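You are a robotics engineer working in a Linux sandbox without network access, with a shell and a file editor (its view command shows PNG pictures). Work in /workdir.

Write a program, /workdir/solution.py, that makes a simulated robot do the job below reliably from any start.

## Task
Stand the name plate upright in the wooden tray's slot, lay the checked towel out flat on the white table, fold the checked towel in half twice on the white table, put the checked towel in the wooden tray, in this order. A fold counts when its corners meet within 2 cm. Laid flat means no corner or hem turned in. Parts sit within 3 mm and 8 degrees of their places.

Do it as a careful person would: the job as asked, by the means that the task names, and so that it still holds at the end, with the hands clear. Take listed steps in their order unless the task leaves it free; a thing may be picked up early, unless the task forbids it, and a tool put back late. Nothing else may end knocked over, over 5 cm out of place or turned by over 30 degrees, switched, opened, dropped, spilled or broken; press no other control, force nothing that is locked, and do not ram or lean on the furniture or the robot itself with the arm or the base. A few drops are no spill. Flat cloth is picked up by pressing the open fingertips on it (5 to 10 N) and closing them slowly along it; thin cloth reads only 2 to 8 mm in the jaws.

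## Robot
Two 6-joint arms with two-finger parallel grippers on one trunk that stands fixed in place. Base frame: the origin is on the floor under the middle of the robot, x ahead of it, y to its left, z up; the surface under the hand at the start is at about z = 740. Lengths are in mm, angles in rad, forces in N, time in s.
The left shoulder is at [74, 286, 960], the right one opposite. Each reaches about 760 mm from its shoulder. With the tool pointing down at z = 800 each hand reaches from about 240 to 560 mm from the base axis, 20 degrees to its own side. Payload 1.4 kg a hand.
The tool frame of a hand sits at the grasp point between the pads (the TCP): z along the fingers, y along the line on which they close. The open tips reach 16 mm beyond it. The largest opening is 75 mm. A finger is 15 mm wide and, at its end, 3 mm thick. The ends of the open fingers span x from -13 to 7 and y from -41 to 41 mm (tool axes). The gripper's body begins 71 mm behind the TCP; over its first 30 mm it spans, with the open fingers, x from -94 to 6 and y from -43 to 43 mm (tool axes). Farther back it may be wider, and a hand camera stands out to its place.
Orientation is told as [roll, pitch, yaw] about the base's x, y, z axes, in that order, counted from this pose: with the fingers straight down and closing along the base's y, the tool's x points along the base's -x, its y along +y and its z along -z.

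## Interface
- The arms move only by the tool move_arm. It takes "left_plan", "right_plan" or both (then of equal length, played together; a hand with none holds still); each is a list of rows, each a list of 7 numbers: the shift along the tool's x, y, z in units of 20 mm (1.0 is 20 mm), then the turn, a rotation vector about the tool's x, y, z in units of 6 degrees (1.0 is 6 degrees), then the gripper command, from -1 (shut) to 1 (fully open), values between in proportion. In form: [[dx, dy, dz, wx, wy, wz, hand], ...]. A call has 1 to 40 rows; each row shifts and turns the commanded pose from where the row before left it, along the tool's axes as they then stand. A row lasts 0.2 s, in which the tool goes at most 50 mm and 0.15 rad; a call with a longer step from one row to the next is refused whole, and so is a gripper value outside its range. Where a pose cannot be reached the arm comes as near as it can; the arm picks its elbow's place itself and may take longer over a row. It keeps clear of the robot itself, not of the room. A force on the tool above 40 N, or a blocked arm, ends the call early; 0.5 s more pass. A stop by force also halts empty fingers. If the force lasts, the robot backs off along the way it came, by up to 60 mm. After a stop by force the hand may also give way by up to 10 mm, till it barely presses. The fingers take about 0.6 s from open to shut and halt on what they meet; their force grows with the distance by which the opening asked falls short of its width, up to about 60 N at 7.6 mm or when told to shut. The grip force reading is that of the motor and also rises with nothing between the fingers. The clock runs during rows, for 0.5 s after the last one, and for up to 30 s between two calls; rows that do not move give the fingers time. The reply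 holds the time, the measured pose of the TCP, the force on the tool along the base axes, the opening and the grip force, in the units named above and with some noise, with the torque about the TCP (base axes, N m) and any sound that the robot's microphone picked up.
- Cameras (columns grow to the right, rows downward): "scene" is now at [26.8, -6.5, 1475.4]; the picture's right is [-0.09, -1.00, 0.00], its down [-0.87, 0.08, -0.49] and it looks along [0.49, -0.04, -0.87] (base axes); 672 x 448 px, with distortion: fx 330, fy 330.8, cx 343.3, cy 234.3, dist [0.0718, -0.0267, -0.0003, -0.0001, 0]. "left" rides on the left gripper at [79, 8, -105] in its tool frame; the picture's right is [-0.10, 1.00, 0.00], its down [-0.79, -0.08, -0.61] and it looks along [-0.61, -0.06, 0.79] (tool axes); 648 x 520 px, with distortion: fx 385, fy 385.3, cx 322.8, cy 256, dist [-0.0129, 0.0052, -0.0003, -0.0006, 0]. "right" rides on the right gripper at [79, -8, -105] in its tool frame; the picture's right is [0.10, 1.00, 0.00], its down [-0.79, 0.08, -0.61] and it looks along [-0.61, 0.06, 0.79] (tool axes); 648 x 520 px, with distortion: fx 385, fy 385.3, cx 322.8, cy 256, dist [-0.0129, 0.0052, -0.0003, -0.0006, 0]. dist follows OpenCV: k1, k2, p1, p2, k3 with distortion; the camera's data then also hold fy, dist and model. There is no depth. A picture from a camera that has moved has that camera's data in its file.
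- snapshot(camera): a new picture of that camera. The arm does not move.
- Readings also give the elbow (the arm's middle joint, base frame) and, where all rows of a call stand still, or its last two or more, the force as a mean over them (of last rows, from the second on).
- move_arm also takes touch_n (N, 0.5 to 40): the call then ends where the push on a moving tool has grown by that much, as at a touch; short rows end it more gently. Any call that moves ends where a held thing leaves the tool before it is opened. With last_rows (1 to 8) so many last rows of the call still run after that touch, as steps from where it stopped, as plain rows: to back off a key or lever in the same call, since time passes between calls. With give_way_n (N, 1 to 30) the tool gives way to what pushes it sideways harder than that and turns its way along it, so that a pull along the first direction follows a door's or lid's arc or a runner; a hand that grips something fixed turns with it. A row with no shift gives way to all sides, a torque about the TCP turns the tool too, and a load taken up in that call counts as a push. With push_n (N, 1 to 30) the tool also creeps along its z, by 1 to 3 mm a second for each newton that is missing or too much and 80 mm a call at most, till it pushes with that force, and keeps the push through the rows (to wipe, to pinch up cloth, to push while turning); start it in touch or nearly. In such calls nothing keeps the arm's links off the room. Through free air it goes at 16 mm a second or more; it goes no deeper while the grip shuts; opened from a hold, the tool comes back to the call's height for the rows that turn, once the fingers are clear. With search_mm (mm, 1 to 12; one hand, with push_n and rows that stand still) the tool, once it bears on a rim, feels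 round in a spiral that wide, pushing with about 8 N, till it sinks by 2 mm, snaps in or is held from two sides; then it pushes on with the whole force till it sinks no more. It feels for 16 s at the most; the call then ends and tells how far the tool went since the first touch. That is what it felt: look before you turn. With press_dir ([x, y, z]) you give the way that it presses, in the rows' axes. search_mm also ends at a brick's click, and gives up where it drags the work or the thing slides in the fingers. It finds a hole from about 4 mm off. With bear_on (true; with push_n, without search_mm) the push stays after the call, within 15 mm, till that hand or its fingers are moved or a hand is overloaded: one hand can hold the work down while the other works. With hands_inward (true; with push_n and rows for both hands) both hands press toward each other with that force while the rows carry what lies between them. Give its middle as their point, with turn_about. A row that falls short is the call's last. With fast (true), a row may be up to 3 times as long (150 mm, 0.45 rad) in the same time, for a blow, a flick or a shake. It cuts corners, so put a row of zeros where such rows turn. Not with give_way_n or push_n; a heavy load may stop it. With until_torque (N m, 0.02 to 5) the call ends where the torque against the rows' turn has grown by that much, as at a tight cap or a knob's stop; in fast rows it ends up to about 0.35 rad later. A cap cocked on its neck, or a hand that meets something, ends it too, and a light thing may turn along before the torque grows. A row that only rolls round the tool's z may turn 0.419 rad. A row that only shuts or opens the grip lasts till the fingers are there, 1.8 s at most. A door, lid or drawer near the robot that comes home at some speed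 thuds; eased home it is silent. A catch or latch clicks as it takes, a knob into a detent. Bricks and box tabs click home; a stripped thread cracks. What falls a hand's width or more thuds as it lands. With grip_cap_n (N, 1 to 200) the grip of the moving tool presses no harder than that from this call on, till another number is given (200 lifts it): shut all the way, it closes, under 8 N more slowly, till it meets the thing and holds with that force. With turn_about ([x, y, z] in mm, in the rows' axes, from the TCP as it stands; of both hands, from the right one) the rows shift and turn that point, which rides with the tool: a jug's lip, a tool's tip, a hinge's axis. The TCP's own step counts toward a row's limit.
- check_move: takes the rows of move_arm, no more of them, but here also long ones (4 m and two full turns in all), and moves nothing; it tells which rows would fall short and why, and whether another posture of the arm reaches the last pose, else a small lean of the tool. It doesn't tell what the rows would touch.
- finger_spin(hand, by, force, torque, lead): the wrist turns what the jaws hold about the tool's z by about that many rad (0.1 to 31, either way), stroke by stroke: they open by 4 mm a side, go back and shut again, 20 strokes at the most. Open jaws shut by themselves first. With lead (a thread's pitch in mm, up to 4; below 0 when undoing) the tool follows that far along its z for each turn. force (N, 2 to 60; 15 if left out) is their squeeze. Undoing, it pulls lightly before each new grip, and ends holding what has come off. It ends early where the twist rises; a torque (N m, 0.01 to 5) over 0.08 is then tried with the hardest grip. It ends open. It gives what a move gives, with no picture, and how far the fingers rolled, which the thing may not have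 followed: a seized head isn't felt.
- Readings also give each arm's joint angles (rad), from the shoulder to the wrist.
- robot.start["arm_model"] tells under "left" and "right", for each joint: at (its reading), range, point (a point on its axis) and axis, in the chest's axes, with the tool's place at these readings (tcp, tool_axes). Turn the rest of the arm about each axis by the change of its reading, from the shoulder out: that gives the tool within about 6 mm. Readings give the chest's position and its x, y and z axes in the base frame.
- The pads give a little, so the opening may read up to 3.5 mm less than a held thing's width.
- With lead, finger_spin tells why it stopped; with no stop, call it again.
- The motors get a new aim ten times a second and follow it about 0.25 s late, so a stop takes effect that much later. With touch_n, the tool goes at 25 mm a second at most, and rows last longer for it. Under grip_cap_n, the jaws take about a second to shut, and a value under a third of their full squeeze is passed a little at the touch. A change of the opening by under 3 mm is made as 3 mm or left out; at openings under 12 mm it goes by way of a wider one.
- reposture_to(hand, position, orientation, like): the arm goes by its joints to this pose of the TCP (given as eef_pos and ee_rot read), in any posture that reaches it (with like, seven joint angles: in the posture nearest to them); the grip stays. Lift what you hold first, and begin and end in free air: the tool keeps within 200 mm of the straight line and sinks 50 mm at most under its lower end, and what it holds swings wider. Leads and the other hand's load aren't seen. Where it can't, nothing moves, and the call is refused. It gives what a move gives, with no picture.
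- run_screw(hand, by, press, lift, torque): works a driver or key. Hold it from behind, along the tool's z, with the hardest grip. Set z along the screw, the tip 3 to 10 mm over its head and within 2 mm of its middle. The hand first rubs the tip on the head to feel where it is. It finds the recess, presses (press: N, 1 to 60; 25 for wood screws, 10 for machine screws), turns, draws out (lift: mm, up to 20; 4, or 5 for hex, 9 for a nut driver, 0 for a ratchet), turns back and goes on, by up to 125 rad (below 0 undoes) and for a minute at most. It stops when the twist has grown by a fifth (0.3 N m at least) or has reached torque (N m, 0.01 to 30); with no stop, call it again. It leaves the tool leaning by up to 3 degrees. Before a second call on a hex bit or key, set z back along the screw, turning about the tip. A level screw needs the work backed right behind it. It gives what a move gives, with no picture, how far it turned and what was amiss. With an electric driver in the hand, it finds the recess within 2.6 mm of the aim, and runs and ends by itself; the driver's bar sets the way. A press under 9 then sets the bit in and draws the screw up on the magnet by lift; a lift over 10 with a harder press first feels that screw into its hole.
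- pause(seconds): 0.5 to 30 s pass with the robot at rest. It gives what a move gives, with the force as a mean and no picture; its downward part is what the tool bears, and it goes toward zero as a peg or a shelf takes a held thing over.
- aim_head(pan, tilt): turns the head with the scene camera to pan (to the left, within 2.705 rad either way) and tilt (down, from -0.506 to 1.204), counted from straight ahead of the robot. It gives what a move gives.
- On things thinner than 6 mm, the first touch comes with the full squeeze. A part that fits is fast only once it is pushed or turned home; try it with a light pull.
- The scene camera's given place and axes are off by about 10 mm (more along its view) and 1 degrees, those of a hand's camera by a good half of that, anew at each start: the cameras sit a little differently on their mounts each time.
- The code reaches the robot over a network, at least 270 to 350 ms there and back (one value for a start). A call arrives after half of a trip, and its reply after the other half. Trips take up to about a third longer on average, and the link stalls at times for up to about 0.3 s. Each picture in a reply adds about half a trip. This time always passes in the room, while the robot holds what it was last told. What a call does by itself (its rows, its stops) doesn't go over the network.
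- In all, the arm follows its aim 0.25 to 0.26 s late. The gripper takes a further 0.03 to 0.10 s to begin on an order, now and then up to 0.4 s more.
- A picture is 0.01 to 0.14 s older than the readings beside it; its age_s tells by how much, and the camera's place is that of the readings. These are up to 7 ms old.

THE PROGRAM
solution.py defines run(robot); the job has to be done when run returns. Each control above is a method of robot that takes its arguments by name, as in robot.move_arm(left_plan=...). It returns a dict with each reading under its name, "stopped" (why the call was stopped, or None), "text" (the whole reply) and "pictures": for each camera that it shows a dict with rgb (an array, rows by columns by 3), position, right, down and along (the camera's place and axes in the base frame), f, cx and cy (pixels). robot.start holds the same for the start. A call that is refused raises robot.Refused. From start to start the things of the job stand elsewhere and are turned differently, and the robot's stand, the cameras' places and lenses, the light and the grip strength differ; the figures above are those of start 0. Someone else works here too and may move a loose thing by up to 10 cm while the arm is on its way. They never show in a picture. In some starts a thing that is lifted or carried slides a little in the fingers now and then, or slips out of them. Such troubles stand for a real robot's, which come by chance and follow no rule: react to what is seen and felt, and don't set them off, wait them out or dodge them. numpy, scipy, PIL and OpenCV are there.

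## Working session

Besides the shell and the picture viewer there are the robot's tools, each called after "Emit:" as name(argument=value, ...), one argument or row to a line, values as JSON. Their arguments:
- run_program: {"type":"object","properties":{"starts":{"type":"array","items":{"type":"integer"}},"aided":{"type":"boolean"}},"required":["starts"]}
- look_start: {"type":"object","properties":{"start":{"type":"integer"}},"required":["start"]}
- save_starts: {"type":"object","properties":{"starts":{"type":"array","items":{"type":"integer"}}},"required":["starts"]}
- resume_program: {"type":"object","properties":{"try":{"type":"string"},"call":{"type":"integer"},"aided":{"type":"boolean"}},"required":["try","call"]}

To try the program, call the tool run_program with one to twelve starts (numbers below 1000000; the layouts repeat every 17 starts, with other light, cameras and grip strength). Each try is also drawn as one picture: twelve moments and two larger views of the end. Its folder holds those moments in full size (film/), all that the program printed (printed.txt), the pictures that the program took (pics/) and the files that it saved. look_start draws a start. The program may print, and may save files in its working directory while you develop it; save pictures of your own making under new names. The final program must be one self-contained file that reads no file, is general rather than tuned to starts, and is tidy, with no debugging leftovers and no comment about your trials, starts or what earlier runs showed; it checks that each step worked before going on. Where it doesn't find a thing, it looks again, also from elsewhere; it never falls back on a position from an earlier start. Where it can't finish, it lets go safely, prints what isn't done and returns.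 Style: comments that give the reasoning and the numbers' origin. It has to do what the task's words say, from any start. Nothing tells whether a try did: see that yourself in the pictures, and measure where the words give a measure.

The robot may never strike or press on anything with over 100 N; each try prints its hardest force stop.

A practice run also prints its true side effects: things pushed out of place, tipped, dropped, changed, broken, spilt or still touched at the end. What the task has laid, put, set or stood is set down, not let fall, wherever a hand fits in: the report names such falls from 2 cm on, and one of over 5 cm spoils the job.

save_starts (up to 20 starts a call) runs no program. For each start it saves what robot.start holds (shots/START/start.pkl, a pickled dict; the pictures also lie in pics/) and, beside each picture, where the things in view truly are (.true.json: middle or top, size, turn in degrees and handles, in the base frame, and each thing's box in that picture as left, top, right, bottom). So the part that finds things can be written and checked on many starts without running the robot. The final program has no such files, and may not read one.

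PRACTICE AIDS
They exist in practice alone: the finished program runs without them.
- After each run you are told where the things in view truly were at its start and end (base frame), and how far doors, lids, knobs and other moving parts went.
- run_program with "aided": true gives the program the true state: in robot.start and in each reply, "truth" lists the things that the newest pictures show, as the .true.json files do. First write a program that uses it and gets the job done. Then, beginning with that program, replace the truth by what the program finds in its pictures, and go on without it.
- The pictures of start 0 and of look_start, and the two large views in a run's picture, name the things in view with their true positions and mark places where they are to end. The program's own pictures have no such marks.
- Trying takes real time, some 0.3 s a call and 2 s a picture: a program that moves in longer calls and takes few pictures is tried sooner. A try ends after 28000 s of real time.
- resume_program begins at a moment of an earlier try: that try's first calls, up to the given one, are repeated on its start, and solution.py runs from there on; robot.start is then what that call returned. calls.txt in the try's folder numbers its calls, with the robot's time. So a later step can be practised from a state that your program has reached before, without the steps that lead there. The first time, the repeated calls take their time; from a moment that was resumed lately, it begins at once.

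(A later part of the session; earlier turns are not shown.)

View /workdir/tmp/a.png

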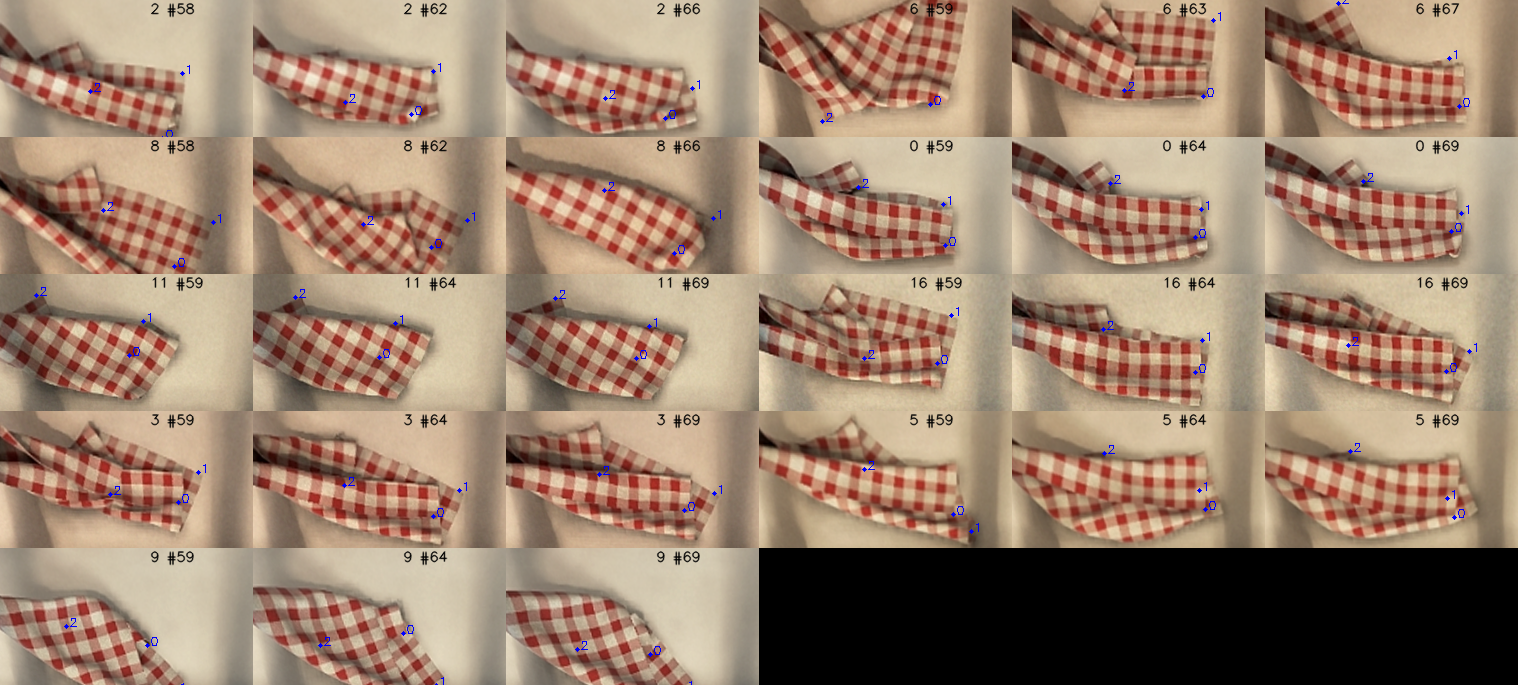

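```bash
cd /workdir; cat src/a_core.py
```

```text
from collections import namedtuple

import numpy as np
import cv2
from scipy import ndimage, optimize
from scipy.spatial.transform import Rotation

HANDS = ("left", "right")
SIDE = {"left": 1.0, "right": -1.0}
OTHER = {"left": "right", "right": "left"}
UP = np.array([0.0, 0.0, 1.0])
TABLE_Z = 740.0                       # given height of the work surface
TIP = 16.0                            # the fingertips reach this far beyond the TCP
OPEN_MM = 75.0
DOWN = np.diag([-1.0, 1.0, -1.0])     # tool axes at roll = pitch = yaw = 0
HAND_HULL = np.array([(x, y, z) for y in (-50, 50) for x, z in ((-94, -71), (6, -71), (100, -100))])  # body, camera


class Trouble(Exception):
    """A step cannot be done."""


# ---------------------------------------------------------------- geometry

def vec(*v):
    return np.array(v, float)


def norm(v):
    return float(np.linalg.norm(v))


def unit(v):
    return np.asarray(v, float) / max(norm(v), 1e-9)


def at_height(p, z):
    return vec(p[0], p[1], z)


def heading(v):
    return float(np.arctan2(v[1], v[0]))


def along(angle):
    return vec(np.cos(angle), np.sin(angle), 0.0)


def wrap(angle, period=2 * np.pi):
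    return (angle + period / 2) % period - period / 2


def rot(v):
    return Rotation.from_rotvec(v).as_matrix()


def rotvec(R):
    return Rotation.from_matrix(R).as_rotvec()


def tool_down(yaw, lean=0.0, roll=0.0):
    """Fingers down with the hand camera looking toward yaw; lean swings the fingertips
    that way (about the closing line), roll swings them to the left of it."""
    cy, sy, cl, sl, cr, sr = np.cos(yaw), np.sin(yaw), np.cos(lean), np.sin(lean), np.cos(roll), np.sin(roll)
    return (np.array([[cy, -sy, 0], [sy, cy, 0], [0, 0, 1]]) @ np.array([[cl, 0, -sl], [0, 1, 0], [sl, 0, cl]])
            @ np.array([[1, 0, 0], [0, cr, -sr], [0, sr, cr]]) @ DOWN)


# ---------------------------------------------------------------- arm kinematics

class Arm:
    """Closed-form kinematics; the lengths and limits are taken from the robot's arm_model.
    Joints here: azimuth, shoulder, elbow, wrist pitch, wrist side tilt, roll."""

    def __init__(self, model, chest):
        point, axis = np.array(model["point"]) + chest, np.array(model["axis"])
        at, limits = np.array(model["at"]), np.array(model["range"])
        self.base = at_height(point[0], point[1][2])
        self.offset = norm(point[1] - self.base)
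        self.upper, self.fore = norm(point[3] - point[1]), norm(point[4] - point[3])
        self.crank = at[1] + at[3] - np.arccos((point[4] - point[3])[2] / self.fore)
        wrist = point[6] + axis[6] * ((point[5] - point[6]) @ axis[6])
        self.link = norm(wrist - point[4])
        self.tcp = np.array(model["tool_axes"]) @ (np.array(model["tcp"]) + chest - wrist)
        self.limits = np.array([[-2.5, 2.5], limits[1], limits[3], limits[4],
                                limits[5] - np.pi / 2, limits[6]])
        self.error = np.zeros(6)

    def points(self, q):
        """Shoulder, elbow, wrist pitch joint and wrist centre."""
        out = along(q[0])
        pts = [self.base + self.offset * out]
        for length, a in ((self.upper, q[1]), (self.fore, q[1] + q[2] - self.crank),
                          (self.link, q[1] + q[2] + q[3])):
            pts.append(pts[-1] + length * (out * np.sin(a) + UP * np.cos(a)))
        return pts

    def pose(self, q):
        R = self.axes(q[0], q[1] + q[2] + q[3], q[4], q[5])
        return self.points(q)[3] + R @ self.tcp, R

    @staticmethod
    def axes(azimuth, pitch, side, roll):
        return rot(UP * azimuth) @ Rotation.from_euler("YXZ", [pitch, side, roll]).as_matrix()

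    def angles(self, p, R):
        """The inverse of axes."""
        azimuth = heading(p - R @ self.tcp - self.base)
        c, s = np.cos(azimuth), np.sin(azimuth)
        M = np.array([[c, s, 0], [-s, c, 0], [0, 0, 1]]) @ R
        return vec(azimuth, np.arctan2(M[0, 2], M[2, 2]) % (2 * np.pi),
                   -np.arcsin(np.clip(M[1, 2], -1, 1)), np.arctan2(M[1, 0], M[1, 1]))

    def true(self, p, R, sign=1.0):
        """Where the hand is when it reads (p, R): each joint's reading is off by a steady angle."""
        q = self.joints(p, R)
        return (p, R) if q is None else self.pose(q + sign * self.error)

    def read(self, p, R):
        return self.true(p, R, -1.0)

    def joints(self, p, R):
        """The elbow-up solution, or None beyond the arm's length."""
        w = p - R @ self.tcp - self.base
        azimuth, pitch, side, roll = self.angles(p, R)
        r = np.hypot(w[0], w[1]) - self.offset - self.link * np.sin(pitch)
        z = w[2] - self.link * np.cos(pitch)
        bend = (r * r + z * z - self.upper ** 2 - self.fore ** 2) / (2 * self.upper * self.fore)
        if abs(bend) >= 1:
            return None
        bend = np.arccos(bend)
        shoulder = np.arctan2(r, z) - np.arctan2(self.fore * np.sin(bend), self.upper + self.fore * np.cos(bend))
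        elbow = bend + self.crank
        return vec(azimuth, shoulder, elbow, pitch - shoulder - elbow, side, roll)

    def margin(self, p, R):
        """Rad left to the nearest joint limit; a nearly straight elbow counts as one."""
        q = self.joints(p, R)
        if q is None:
            return -1.0
        q = q - self.error
        return float(min((q - self.limits[:, 0]).min(), (self.limits[:, 1] - q).min(),
                         q[2] - self.crank - 0.3))

    def reach(self, tip, yaw, lean=0.0, on_table=False, yaw_cost=1.0):
        """The pose with the fingertips at tip that is nearest to the wished yaw and lean.
        On the table both tips must be level, and beyond 38 degrees of lean the camera would touch."""
        leans = np.arange(-10, 39, 4) if on_table else np.arange(-10, 91, 8)
        rolls = [0] if on_table else np.arange(-60, 61, 10)
        grid = np.radians([(t, l, r) for t in np.arange(-90, 91, 10) for l in leans for r in rolls])
        grid = np.vstack([[0, lean, 0], grid])
        cost = (yaw_cost * grid[:, 0]) ** 2 + (grid[:, 1] - lean) ** 2 + 1.5 * grid[:, 2] ** 2
        for turn, tilt, roll in grid[np.argsort(cost, kind="stable")]:
            R = tool_down(yaw + turn, tilt, roll)
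            p = tip - TIP * R[:, 2]
            if self.margin(p, R) > 0.1 and (not on_table or self.margin(p + 60 * UP, R) > 0.05):
                return p, R
        return None

    def hold(self, tip, yaw, lean=0.0):
        """The same for a hand that carries cloth. It gains reach by swinging its fingers away from the
        robot, if possible about the base's y, which doesn't twist a hem held between both hands."""
        outward = heading(tip - self.base)
        grid = np.array([(tilt, share * outward, turn) for tilt in np.radians(np.arange(0, 100, 5))
                         for share in (0, 0.35, 0.7, 1) for turn in np.radians(np.arange(-180, 180, 15))])
        cost = 0.3 * (grid[:, 0] - lean) ** 2 + 2 * (grid[:, 1] * np.sin(grid[:, 0])) ** 2 + grid[:, 2] ** 2
        for tilt, way, turn in grid[np.argsort(cost, kind="stable")]:
            R = rot(tilt * along(way - np.pi / 2)) @ tool_down(yaw + turn)
            p = tip - TIP * R[:, 2]
            if self.margin(p, R) > 0.12 and (p + HAND_HULL @ R.T)[:, 2].min() > TABLE_Z + 15:
                return p, R
        return None


# ---------------------------------------------------------------- cameras

class View:
    """A picture with the pinhole model of its camera (R: right, down, along as columns)."""

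    def __init__(self, picture, camera="scene"):
        self.camera, self.tool, self.opening = camera, None, OPEN_MM
        self.rgb = np.ascontiguousarray(picture["rgb"][:, :, :3]).astype(np.uint8)
        self.K = np.array([[picture["f"], 0, picture["cx"]],
                           [0, picture.get("fy", picture["f"]), picture["cy"]], [0, 0, 1.0]])
        self.dist = np.array(picture.get("dist", np.zeros(5)), float)
        axes = np.array([picture["right"], picture["down"], picture["along"]], float).T
        self.R = Rotation.from_matrix(axes).as_matrix()
        self.p = np.array(picture["position"], float)
        self.given = self.p, self.R

    def hues(self, blur=0.8):
        """log(R/G) and log(G/B): shadows hardly change these."""
        f = cv2.GaussianBlur(self.rgb.astype(np.float32), (0, 0), blur) + 4
        return np.log(f[..., 0] / f[..., 1]), np.log(f[..., 1] / f[..., 2])

    def hidden(self):
        """The pixels that a hand camera's own fingers and gripper cover, with a margin."""
        mask = np.zeros(self.rgb.shape[:2], np.uint8)
        if self.tool is not None:
            p, R = self.tool
            for side in (-1, 1):
                finger = [(x, side * (self.opening / 2 + y), z) for x, y, z in
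                          ((7, 0, 16), (7, 3, 16), (-13, 0, 16), (7, 27, -50), (-50, 0, -60), (7, 0, -75), (7, 20, -75))]
                cv2.fillConvexPoly(mask, cv2.convexHull(self.project(p + finger @ R.T).astype(np.int32)), 1)
            mask[int(self.project(p + R @ vec(6, 0, -64))[1]):] = 1
        return cv2.dilate(mask, np.ones((13, 13), np.uint8)) > 0

    def inside(self, pixels, margin=0):
        rows, columns = self.rgb.shape[:2]
        return ((pixels >= margin) & (pixels <= vec(columns - 1, rows - 1) - margin)).all(-1)

    def project(self, points):
        points = np.asarray(points, float)
        c = (points - self.p) @ self.R
        depth = np.maximum(c[..., 2], 1e-3)
        x, y = c[..., 0] / depth, c[..., 1] / depth
        r2 = np.minimum(x * x + y * y, 2.2)       # the lens polynomial holds only within the picture
        k1, k2, p1, p2, k3 = self.dist[:5]
        gain = 1 + r2 * (k1 + r2 * (k2 + r2 * k3))
        u = x * gain + 2 * p1 * x * y + p2 * (r2 + 2 * x * x)
        v = y * gain + p1 * (r2 + 2 * y * y) + 2 * p2 * x * y
        return np.stack([self.K[0, 0] * u + self.K[0, 2], self.K[1, 1] * v + self.K[1, 2]], -1)

    def rays(self, pixels):
        pixels = np.asarray(pixels, float)
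        flat = cv2.undistortPoints(pixels.reshape(-1, 1, 2), self.K, self.dist).reshape(-1, 2)
        d = np.c_[flat, np.ones(len(flat))] @ self.R.T
        return (d / np.linalg.norm(d, axis=1, keepdims=True)).reshape(pixels.shape[:-1] + (3,))

    def on_level(self, pixels, z):
        d = self.rays(pixels)
        return self.p + d * ((z - self.p[2]) / np.minimum(d[..., 2], -1e-3))[..., None]


# ---------------------------------------------------------------- motion

ROW_MM, ROW_RAD = 20.0, np.radians(6.0)      # the units of a move_arm row


class Body:
    """Moves the arms to poses in the base frame. Rows are relative, so the commanded pose
    (aim) is kept here; it differs from the measured one when a hand presses on something."""

    def __init__(self, robot):
        self.robot, self.now = robot, robot.start
        chest = np.array(self.now["chest position"], float)
        self.arm = {h: Arm(robot.start["arm_model"][h], chest) for h in HANDS}
        self.grip = {h: 1.0 for h in HANDS}
        self.told = {h: self.reading(h) for h in HANDS}
        self.mount = {camera: np.zeros(6) for camera in ("scene",) + HANDS}    # shift and turn, camera axes
        self.seat = {}                                                         # hand cameras, tool axes
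        for hand in HANDS:
            view, (p, R) = View(robot.start["pictures"][hand]), self.reading(hand)
            self.seat[hand] = R.T @ (view.p - p), R.T @ view.R

    def reading(self, hand):
        R = Rotation.from_euler("xyz", self.now[hand + "_ee_rot"]).as_matrix() @ DOWN
        return np.array(self.now[hand + "_eef_pos"], float), R

    def pose(self, hand):
        return self.arm[hand].true(*self.reading(hand))

    def aim(self, hand):
        return self.arm[hand].true(*self.told[hand])

    def tip(self, hand):
        p, R = self.pose(hand)
        return p + TIP * R[:, 2]

    def width(self, hand):
        return float(self.now[hand + "_grip_width"])

    def look(self, camera):
        view = View(self.robot.snapshot(camera=camera)["pictures"][camera], camera)
        if camera in HANDS:
            view.opening = self.width(camera)
        return self.correct(view)

    def correct(self, view):
        """Puts the view's camera where it truly is; a hand's view also gets the tool's pose."""
        p, R = view.given
        if view.camera in HANDS:
            shift, turn = self.seat[view.camera]
            view.tool = self.arm[view.camera].true(p - R @ turn.T @ shift, R @ turn.T)
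            p, R = view.tool[0] + view.tool[1] @ shift, view.tool[1] @ turn
        mount = self.mount[view.camera]
        view.p, view.R = p + R @ mount[:3], R @ rot(mount[3:])
        return view

    def play(self, paths, **options):
        """paths: for each hand a list of (position, axes, grip), one for each row."""
        count = max(len(path) for path in paths.values())
        paths = {h: [(*self.arm[h].read(p, R), grip) for p, R, grip in path] for h, path in paths.items()}
        plans, last = {h: [] for h in paths}, dict(self.told)
        for k in range(count):
            ends = {h: path[min(k, len(path) - 1)] for h, path in paths.items()}
            parts = max(max(norm(p - last[h][0]) / 49, norm(rotvec(last[h][1].T @ R)) / 0.148)
                        for h, (p, R, _) in ends.items())       # a row goes 50 mm and 0.15 rad at the most
            parts /= 3 if options.get("fast") else 1
            for hand, (*end, grip) in ends.items():
                for p, R in self.route(hand, last[hand], end, int(parts) + 1, False):
                    p0, R0 = last[hand]
                    row = np.r_[R0.T @ (p - p0) / ROW_MM, rotvec(R0.T @ R) / ROW_RAD, np.clip(grip, -1, 1)]
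                    plans[hand].append([float(x) for x in row])
                    last[hand] = p, R
        for first in range(0, max(map(len, plans.values())), 40):
            part = {hand + "_plan": rows[first:first + 40] for hand, rows in plans.items()}
            self.now = self.robot.move_arm(**part, **options)
            for hand in plans:
                self.grip[hand] = part[hand + "_plan"][-1][6]
            if self.now["stopped"]:
                break
        stopped = self.now["stopped"]
        for hand, path in paths.items():
            p, R = self.reading(hand)
            astray = norm(p - path[-1][0]) > 35 or norm(rotvec(R.T @ path[-1][1])) > 0.12
            self.told[hand] = (p, R) if self.now["stopped"] or astray else path[-1][:2]
            stopped = stopped or (astray and "fell short")
        return stopped

    def route(self, hand, start, goal, count, by_joints):
        """count poses from start to goal, on a straight line or evenly in the joints."""
        arm = self.arm[hand]
        steps = np.arange(1, count + 1) / count
        if by_joints:
            q0, q1 = arm.joints(*start), arm.joints(*goal)
            if q0 is not None and q1 is not None:
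                return [arm.pose(q0 + s * (q1 - q0)) for s in steps]
        turn = rotvec(start[1].T @ goal[1])
        return [(start[0] + s * (goal[0] - start[0]), start[1] @ rot(s * turn)) for s in steps]

    def move(self, goals, step=40.0, by_joints=False, grip=None, rest=0, **options):
        """goals: for each hand a pose or a list of poses, passed together, at step mm a row."""
        goals = {h: g if isinstance(g, list) else [g] for h, g in goals.items()}
        last = {h: self.aim(h) for h in goals}
        paths = {h: [] for h in goals}
        for k in range(max(len(g) for g in goals.values())):
            ends = {h: g[min(k, len(g) - 1)] for h, g in goals.items()}
            count = 1
            while True:
                legs = {h: self.route(h, last[h], ends[h], count, by_joints) for h in goals}
                over = max(max(norm(b[0] - a[0]) / step, norm(rotvec(a[1].T @ b[1])) / 0.14)
                           for h, leg in legs.items() for a, b in zip([last[h]] + leg, leg))
                if over <= 1.0:
                    break
                count = max(count + 1, int(count * over))
            for h, leg in legs.items():
                paths[h] += [(p, R, self.grip[h] if grip is None else grip) for p, R in leg]
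            last = ends
        return self.play({h: path + path[-1:] * rest for h, path in paths.items()}, **options)

    def approach(self, hand, goal, back, distances):
        """Nears goal by way of these distances along back. Friction leaves the hand a few mm off its aim,
        by a lag that changes little while no joint turns back; each step makes up for most of the lag read."""
        self.move({hand: (goal[0] + distances[0] * back, goal[1])}, step=6, rest=1)
        for before, distance in zip(distances, distances[1:]):
            (p, R), (aim, axes) = self.pose(hand), self.aim(hand)
            lag = goal[0] + before * back - p
            self.move({hand: (aim + 0.75 * lag + (distance - before) * back, goal[1] @ R.T @ axes)}, step=6, rest=1)

    def jaws(self, hands, grip, rows=4, rest=2, **options):
        """Brings the fingers to grip over that many rows while the arms stand still."""
        paths = {}
        for hand in hands:
            values = list(np.linspace(self.grip[hand], grip, rows + 1)[1:]) + [grip] * rest
            paths[hand] = [(*self.aim(hand), g) for g in values]
        return self.play(paths, **options)


def opening(mm):
    """The gripper command for that opening."""
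    return 2.0 * mm / OPEN_MM - 1.0
```

```bash
cd /workdir; cat src/d_towel.py src/k_cloth.py
```

```text
# ---------------------------------------------------------------- seeing the table and the towel

TABLE_SIZE = vec(590, 1070)       # as measured, like the towel's size
CHECK = 20.0                      # the towel is 22 by 16 checks
TOWEL = vec(440, 320)
CLOTH_Z = TABLE_Z + 1.5
RES = 2.0                         # mm a pixel in top views, about the scene camera's resolution


def level_grid(low, high):
    x, y = np.meshgrid(np.arange(low[0], high[0], RES), np.arange(low[1], high[1], RES), indexing="ij")
    return np.stack([x, y, np.full_like(x, CLOTH_Z)], -1)


def find_table(view, tray):
    """The table top's (low, high) corners. It stands square to the robot, so each edge is a line with a
    gradient nearly all along it. The stand hides the near edge, which follows from the depth."""
    grid = level_grid((200, -1100), (1100, 1100))
    x, y = grid[:, 0, 0], grid[0, :, 1]
    red, yellow = view.hues(0.5)
    layers = [sample(image, view.project(grid)) for image in (np.log(view.rgb[..., 1] + np.float32(10)), 3 * red, 3 * yellow)]

    def edges(axis, part):
        slopes = [ndimage.gaussian_filter(layer, np.roll((2, 6), axis), order=np.roll((1, 0), axis)) for layer in layers]
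        return np.percentile(np.linalg.norm(slopes, axis=0)[part], 20, axis=1 - axis)

    back = edges(0, np.s_[:, np.abs(y - tray[1] + np.sign(tray[1]) * 250) < 300]) * (np.abs(x - tray[0] - 300) < 180)
    far = x[np.argmax(back > 0.7 * back.max())]
    sides = edges(1, (x > far - 400) & (x < far - 15))
    pairs = sides * np.interp(y + TABLE_SIZE[1], y, ndimage.maximum_filter1d(sides, 21), right=0)
    right = y[np.argmax(pairs * (np.abs(y + TABLE_SIZE[1] / 2 - tray[1]) < TABLE_SIZE[1] / 2 - 70))]
    return vec(far - TABLE_SIZE[0], right), vec(far, right + TABLE_SIZE[1])


def ramp(x, blur):
    return np.clip(0.5 + x / blur, 0, 1)


def gingham(points, phase, size=(np.inf, np.inf), blur=10.0):
    """The ink at these points of the cloth, counted from a corner: two sets of stripes that add up to
    0 (white), 1 (pink) or 2 (red). phase tells for each set whether the corner's stripe is red."""
    ink, within = 0.0, 1.0
    for axis in (0, 1):
        u = points[..., axis]
        inner = np.clip(u, CHECK / 2, size[axis] - CHECK / 2) + CHECK * phase[axis]
        ink = ink + ramp(CHECK / 2 - np.abs(inner % (2 * CHECK) - 1.5 * CHECK), blur)
        within = within * ramp(np.minimum(u, size[axis] - u), blur)
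    return ink * within


PHASES = ((0, 0), (0, 1), (1, 0), (1, 1))
CORNER = 64.0                     # a corner is judged out to this radius
UNSEEN = 0.6                      # what can't be seen counts as this much of a miss
Corner = namedtuple("Corner", "miss flaw frame phase")


def corner_pattern(phase):
    return lambda points: (gingham(points, phase), (points.min(-1) > -22) & (np.linalg.norm(points, axis=-1) < CORNER))


class Top:
    """The table from above, in units of the towel's red ink; the white checks look like the table."""

    def __init__(self, view, table, tray):
        self.low = table[0] - 30
        grid = level_grid(self.low, table[1] + 30)
        self.points, pixels = grid[..., :2], view.project(grid)
        behind = view.on_level(pixels, RIM_Z + 30)
        on_tray = [(np.abs(into(tray, p)) < TRAY_HALF + (25, 8)).all(-1) for p in (grid, behind)]
        self.seen = (view.inside(pixels, 2) & (sample(view.hidden().astype(np.float32), pixels) < 0.5) &
                     (sample(view.rgb[..., 0], pixels) > 28) & ~on_tray[0] & ~on_tray[1] &
                     ((self.points > table[0] - 5) & (self.points < table[1] + 5)).all(-1))
        red = sample(view.hues(0.5)[0], pixels)
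        # Against the table, log(R/G) measures 0.27 more on pink checks and 0.93 more on red ones.
        ink = np.interp(red - np.percentile(red[self.seen], 20), (0.03, 0.27, 0.5, 0.93), (0, 1, 1.5, 2))
        self.ink = (ink * self.seen).astype(np.float32)
        self.cloth = self.outline()

    def outline(self):
        """The patch that holds the most red checks, with the white ones filled in."""
        inked = cv2.morphologyEx((self.ink > 0.7).astype(np.uint8), cv2.MORPH_OPEN, np.ones((3, 3), np.uint8))
        closed = cv2.morphologyEx(inked, cv2.MORPH_CLOSE, cv2.getStructuringElement(cv2.MORPH_ELLIPSE, (21, 21)))
        labels, _ = ndimage.label(ndimage.binary_fill_holes(closed))
        reds = np.bincount(labels.ravel(), ((self.ink > 1.6) & (labels > 0)).ravel())
        return (labels == reds.argmax()) & (reds.max() > 100)

    def share(self):
        return self.cloth.sum() * RES ** 2 / TOWEL.prod()

    def at(self, points, image=None):
        image = self.ink if image is None else image.astype(np.float32)
        return sample(image, ((points - self.low) / RES)[..., ::-1])

    def inner(self, depth):
        """The points that lie at least that deep inside the outline."""
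        return self.points[cv2.distanceTransform(self.cloth.astype(np.uint8), cv2.DIST_L2, 5) * RES >= depth]

    def bare(self, clearance):
        """The points with nothing but table that far round them."""
        free = (self.seen & ~self.cloth).astype(np.uint8)
        return self.points[cv2.distanceTransform(free, cv2.DIST_L2, 5) * RES >= clearance]

    def misses(self, pattern, radius, angles, near, reach):
        """The rms miss of a pattern, as a share of its own ink, at its best angle, for each frame (x, y, yaw) within reach of near.
        pattern gives the ink and the weight for points in that frame, out to radius."""
        half, more = int(radius / RES), int(reach / RES)
        offsets, shifts, window = (np.mgrid[-n:n + 1, -n:n + 1].transpose(1, 2, 0) * RES for n in (half, more, half + more))
        ink, seen = self.at(near + window), self.at(near + window, self.seen)
        maps = []
        for angle in angles:
            t, w = (np.float32(a) for a in pattern(into(vec(0, 0, angle), offsets)))
            sums = [cv2.matchTemplate(a * seen, b * w, cv2.TM_CCORR) for a, b in ((ink * ink, 1), (ink, t), (1, t * t), (1, 1))]
            maps.append((sums[0] - 2 * sums[1] + sums[2] + UNSEEN ** 2 * (w.sum() - sums[3])) / (t * t * w).sum())
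        return np.sqrt(np.min(maps, 0).clip(0)), np.dstack([near + shifts, np.array(angles)[np.argmin(maps, 0)]])

    def match(self, *search):
        misses, frames = self.misses(*search)
        return float(misses.min()), frames.reshape(-1, 3)[misses.argmin()]

    def corner(self, frame, reach, turn, phase):
        """The best fit of a flat corner near that frame; the cloth lies in the frame's first quadrant."""
        angles = frame[2] + np.radians(np.arange(-turn, turn + 1, 1.5))
        miss, frame = self.match(corner_pattern(phase), CORNER, angles, frame[:2], reach)
        checks = (np.mgrid[-1:3, -1:3].reshape(2, -1).T + 0.5) * CHECK
        return Corner(miss, self.flaw(out_of(frame, checks), gingham(checks, phase)), frame, phase)

    def flaw(self, points, ink):
        """How far the ink at these points is from the expected one; the worst of them count most.
        A check that is missing or out of place is off by 1."""
        off = np.where(self.at(points, self.seen) > 0.5, self.at(points) - ink, UNSEEN)
        return float(np.sqrt(np.mean(np.sort(off ** 2)[-3:])))

    def corners(self):
        """The places that look like a flat corner with bare table round it, the best first."""
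        points, found = self.inner(1), []
        low, high = points.min(0), points.max(0)
        for phase in PHASES:
            misses, frames = self.misses(corner_pattern(phase), CORNER, np.radians(np.arange(0, 360, 6)),
                                         (low + high) / 2, (high - low).max() / 2 + 20)
            best = (misses == ndimage.minimum_filter(misses, 15)) & (misses < 0.7)
            found += [self.corner(frame, 4, 3, phase) for frame in frames[best]]
        found.sort(key=lambda corner: corner.miss)
        return [c for k, c in enumerate(found) if all(norm(c.frame[:2] - b.frame[:2]) > 45 for b in found[:k])]

    def within(self, tip, reach):
        """The point that lies deepest in the outline within reach of tip: at a corner, on its bisector."""
        depth = cv2.distanceTransform(self.cloth.astype(np.uint8), cv2.DIST_L2, 5)
        depth[np.linalg.norm(self.points - tip, axis=-1) > reach] = 0
        return self.points.reshape(-1, 2)[depth.argmax()] if depth.max() > 0 else tip

    def end(self, worth):
        """The point of the towel for which worth, a function of points, is highest."""
        points = self.inner(1)
        return points[np.argmax(worth(points))]


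# ---------------------------------------------------------------- handling cloth

PINCH_MM = 44.0          # narrower jaws raise too low a pleat to hold
INSET = 44.0
LOW_Z = TABLE_Z + 15     # fingertips at the end of a lay-down


class Lost(Exception):
    """The towel isn't in the hand, or not where it was seen: look again."""


class ClothHands:
    """Pinches, stretches and lays down. The towel is stiff and keeps its creases, so each hand turns with
    the cloth it holds, and cloth is always laid down trailing: that draws it flat."""

    def __init__(self, station):
        self.station, self.body = station, station.body
        self.holds = {}          # hand: the direction toward the towel's middle, counted from the hand's yaw

    def look(self):
        return self.station.look_at_table(self.holds)

    def room(self):
        """The free part of the table: its near and far x, and the y of its middle as near to the
        robot's as the towel's diagonal allows."""
        (near, right), (far, left) = self.station.table
        rim = out_of(self.station.tray, TRAY_HALF * SQUARE)[:, 1]
        right, left = (right, rim.min()) if self.station.near == "left" else (rim.max(), left)
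        spare = min(250, (left - right) / 2)
        return near, far, float(np.clip(0, right + spare, left - spare))

    def pinch_pose(self, hand, point, yaw, yaw_cost):
        return self.body.arm[hand].reach(at_height(point, TABLE_Z), yaw, on_table=True, yaw_cost=yaw_cost)

    def hover(self, poses, height, grip):
        self.body.move({h: (p + height * UP, R) for h, (p, R) in poses.items()}, by_joints=True, grip=grip)

    def pinch(self, poses, inward):
        """Presses the open fingertips on the cloth and closes them along it. inward: for each hand the
        direction toward the towel's middle."""
        body = self.body
        for press in (PRESS, PRESS + 6):
            self.hover(poses, 50, opening(PINCH_MM))
            body.move({h: [(p + 12 * UP, R), (p - press * UP, R)] for h, (p, R) in poses.items()}, step=9, rest=1)
            felt = {h: (np.degrees(body.pose(h)[1][2, 1]), body.pose(h)[1][:, 0] @ body.now[h + "_moment"], body.tip(h)[2] - TABLE_Z, body.now[h + "_wrist_force"][2]) for h in poses}
            if body.jaws(poses, -1.0, rows=5):
                body.jaws(poses, -1.0, rows=2)          # a pleat that gives way can end the call early
            body.move({h: (p + 20 * UP, R) for h, (p, R) in poses.items()}, step=14)
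            for hand, (p, R) in poses.items():
                if body.width(hand) > 0.5:
                    self.holds[hand] = inward[hand] - heading(R[:, 1]) + np.pi / 2
            for h in poses: dev_pinch(body, h, poses[h], felt[h])
            poses = {h: pose for h, pose in poses.items() if h not in self.holds}
            if not poses:
                return
        raise Lost

    def rough_pose(self, hand, point, inward):
        """The jaws close along inward if the arm can."""
        azimuth = heading(point - self.body.arm[hand].base[:2])
        return self.pinch_pose(hand, point, azimuth + wrap(inward + np.pi / 2 - azimuth, np.pi), 0.5)

    def pinch_end(self, hand, top, end):
        """Pinches some way inside that end of the towel, so that a corner itself gets no crease.
        Returns the place, or None if the hand can't get there."""
        point = top.within(end, INSET)
        inward = heading(point - end)
        pose = self.rough_pose(hand, point, inward)
        if pose is None:
            print("unreachable", hand, point)
            return None
        self.hover({hand: pose}, 110, opening(PINCH_MM))
        self.pinch({hand: pose}, {hand: inward})
        return point

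    def carry(self, ways, inward, step=30, leans=None):
        """Takes the fingertips along these ways, each hand turned so that its cloth points inward."""
        goals = {}
        for hand, way in ways.items():
            goals[hand] = [self.body.arm[hand].hold(tip, inward[hand] - self.holds[hand], lean)
                           for tip, lean in zip(way, leans or [0] * len(way))]
            if any(pose is None for pose in goals[hand]):
                print("no hold", hand, way)
                raise Lost
        stopped = self.body.move(goals, step=step, by_joints=True)
        if stopped: print("STOP", stopped, {h: self.body.tip(h).round() for h in ways}, self.body.now["text"].split("\n")[0][:150])
        if stopped or any(self.body.width(hand) < 0.3 for hand in ways):
            raise Lost

    @staticmethod
    def pair(middle, span):
        return {hand: middle + vec(0, SIDE[hand] * span / 2, 0) for hand in HANDS}

    def stretch(self, middle, span, most, inward):
        """Moves the hands apart till the cloth between them holds them back, and returns that span."""
        body = self.body
        while True:
            self.carry({h: [tip] for h, tip in self.pair(middle, span).items()}, inward)
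            lag = sum(SIDE[h] * (body.aim(h)[0] - body.pose(h)[0])[1] for h in HANDS)
            if lag > 12 or span >= most:
                print("  span %.0f lag %.0f" % (span, lag))
                return span - max(lag - 6, 0)
            span = min(span + 22, most)

    @staticmethod
    def glide(start, end, hang):
        """The way of a lay-down for cloth that hangs that far. It sinks at 45 degrees and then levels
        out, so that the hand outruns the cloth that it pays out."""
        shares = np.linspace(0, 1, 8)
        return [np.r_[start + s * (end - start), LOW_Z + hang * (1 - s) ** 1.4] for s in shares]

    def lay(self, start, end, y, span, hang, inward):
        """Both hands lay the cloth down from x = start to x = end."""
        ways = {h: self.glide(vec(start, tip[1]), vec(end, tip[1]), hang) for h, tip in self.pair(vec(0, y, 0), span).items()}
        self.carry({h: way[:1] for h, way in ways.items()}, inward, step=25)
        self.carry({h: way[1:] for h, way in ways.items()}, inward, step=25)

    def release(self, hands, iron=False):
        """To iron, the fingertips open while they press on the table: that spreads the pleat again."""
        body, hands = self.body, list(hands)
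        if iron:
            body.move({h: (at_height(body.aim(h)[0], TABLE_Z + TIP - 8), body.aim(h)[1]) for h in hands}, step=8)
        body.jaws(hands, opening(50 if iron else 36), rows=4, rest=1)
        body.move({h: self.body.arm[h].hold(body.tip(h) + 70 * UP, heading(body.aim(h)[1][:, 1]) - np.pi / 2) or body.aim(h)
                   for h in hands}, step=15, by_joints=True)
        for hand in hands:
            self.holds.pop(hand, None)

    def put_down(self):
        """Lowers whatever the hands still hold to the table and lets go."""
        body = self.body
        self.holds = {h: angle for h, angle in self.holds.items() if body.width(h) > 0.3}
        near, _, y = self.room()
        if self.holds:
            tips = self.pair(vec(max(near + 150, 400), y, LOW_Z + 25), 240)
            body.move({h: body.arm[h].hold(tips[h], 0.0) for h in self.holds}, step=25, by_joints=True)
            self.release(self.holds)


# ---------------------------------------------------------------- step 2: laying the towel flat

def both(angle):
    """A direction for the left hand and its mirror image for the right one."""
    return {hand: SIDE[hand] * np.radians(angle) for hand in HANDS}


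class Flattening(ClothHands):
    def trail(self, hand, height):
        """Lets the towel hang from one hand and lays it down toward that hand's side, till the
        fingertips are at height: its end is then a corner."""
        near, _, _ = self.room()
        x, side, inward = max(near + 130, 400), SIDE[hand], both(-90)
        way = [p for p in self.glide(vec(x, -side * 20), vec(x, side * 480), 500) if p[2] >= height]
        self.carry({hand: [at_height(self.body.tip(hand), 900), way[0] + 15 * UP]}, inward)
        self.carry({hand: way[1:]}, inward)

    def pull(self, hand, top):
        """Draws the towel toward the robot by its nearest part."""
        base = self.body.arm[hand].base[:2]
        point = self.pinch_end(hand, top, top.end(lambda points: -np.linalg.norm(points - base, axis=1)))
        if point is None:
            raise Trouble("the towel is out of reach")
        near, _, y = self.room()
        shift = vec(max(near + 150, 400), y + SIDE[hand] * 100) - top.inner(1).mean(0)
        p, R = self.body.aim(hand)
        goal = self.body.arm[hand].reach(at_height(point + shift, LOW_Z + 10), heading(R[:, 1]) - np.pi / 2)
        self.body.move({hand: goal}, step=25, by_joints=True)
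        self.release([hand])

    def open_up(self, top):
        """From a heap to a roughly spread towel."""
        near, far, y = self.room()
        hand, other = OTHER[self.station.near], self.station.near
        corners = [c for c in top.corners() if c.miss < 0.32]
        middle = top.inner(1).mean(0)
        end = corners[0].frame[:2] if corners else top.end(lambda points: np.linalg.norm(points - middle, axis=1))
        if self.pinch_end(hand, top, end) is None:
            self.pull(hand, top)
            raise Lost
        self.trail(hand, 880 if corners else 0)
        if not corners:
            self.release([hand])
            raise Lost
        here, top = self.body.tip(hand), self.look()
        point = self.pinch_end(other, top, top.end(lambda points: -SIDE[hand] * points[:, 1]))
        if point is None:
            raise Lost
        span = self.stretch(vec(430, y, 1030), norm(at_height(point, TABLE_Z) - here) - 15, 520, both(-90))
        # Laid down folded along its diagonal, the towel shows its other two corners as peaks.
        self.lay(min(far - 80, 650), max(near + 30, 290), y, span, 265, both(-90))
        self.release([other])
        if span < 380:
            raise Lost
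        here, peak = self.body.tip(hand)[:2], along(-SIDE[hand] * np.radians(20))[:2]
        top = self.look()
        point = self.pinch_end(other, top, top.end(lambda points: points @ peak))
        if point is None:
            raise Lost
        self.lay_away(norm(point - here))

    def lay_away(self, span):
        near, far, y = self.room()
        span = self.stretch(vec(420, y, 1040), span - 15, 430, both(-126))
        self.lay(max(near + 10, 270), min(far - 70, 680), y, span, 300, both(-126))
        self.release(HANDS)

    def near_corners(self, top):
        ends = {hand: top.end(lambda points: points @ along(SIDE[hand] * np.radians(135))[:2]) for hand in HANDS}
        return {hand: min((top.corner(np.r_[ends[hand], -np.pi / 2 * (hand == "left")], 30, 24, phase) for phase in PHASES),
                          key=lambda c: c.miss) for hand in HANDS}

    def lay_toward(self, corners):
        near, far, y = self.room()
        poses, inward = {}, {}
        for hand, (miss, flaw, frame, phase) in corners.items():
            inset = (14, 32) if hand == "left" else (32, 14)
            yaw = frame[2] if hand == "left" else frame[2] + np.pi / 2
            poses[hand] = self.pinch_pose(hand, out_of(frame, inset), yaw, 3)
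            inward[hand] = frame[2] + np.pi / 4
        if any(pose is None for pose in poses.values()):
            raise Lost
        self.hover(poses, 25, 1.0)
        for hand, (miss, flaw, frame, phase) in corners.items():
            top = Top(self.body.look(hand), self.station.table, self.station.tray)
            again, flaw2, seen, _ = top.corner(frame, 18, 6, phase)
            print("corner", hand[0], phase, "%.2f/%.2f %.2f/%.2f" % (miss, flaw, again, flaw2), seen[:2] - frame[:2], np.degrees([frame[2], seen[2]]))
            poses[hand] = poses[hand][0] + np.r_[seen[:2] - frame[:2], 0], poses[hand][1]
        self.pinch(poses, inward)
        span = norm(poses["left"][0] - poses["right"][0])
        span = self.stretch(vec(480, y, 1060), span - 10, 425, both(-45))
        start, end = min(far - 60, 700), max(near + 50, 290)
        self.square(y, span, [(start, 1045, 0)], 30)
        self.square(y, span, [(start + s * (end + 20 - start), 787 + 258 * (1 - s) ** 1.4, 0) for s in np.linspace(0, 1, 8)[1:]], 25)
        self.square(y, span, [(end, 785, -35)], 25)
        self.square(y, span, [(end, 755, -35), (end, 748, 0)], 10)
        self.release(HANDS, iron=True)

    def square(self, y, span, way, step):
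        goals = {hand: [] for hand in HANDS}
        for x, z, least in way:
            for tilt in range(least, 80, 5):
                poses = {}
                for hand, tip in self.pair(vec(x, y, z), span).items():
                    R = rot(vec(0, -np.radians(tilt), 0)) @ tool_down(-SIDE[hand] * np.pi / 2)
                    poses[hand] = tip - TIP * R[:, 2], R
                if all(self.body.arm[hand].margin(*poses[hand]) > 0.1 for hand in HANDS):
                    break
            else:
                print("no square", x, z)
                raise Lost
            for hand in HANDS:
                goals[hand].append(poses[hand])
        stopped = self.body.move(goals, step=step)
        if stopped or any(self.body.width(hand) < 0.3 for hand in HANDS):
            print("STOP", stopped)
            raise Lost
```

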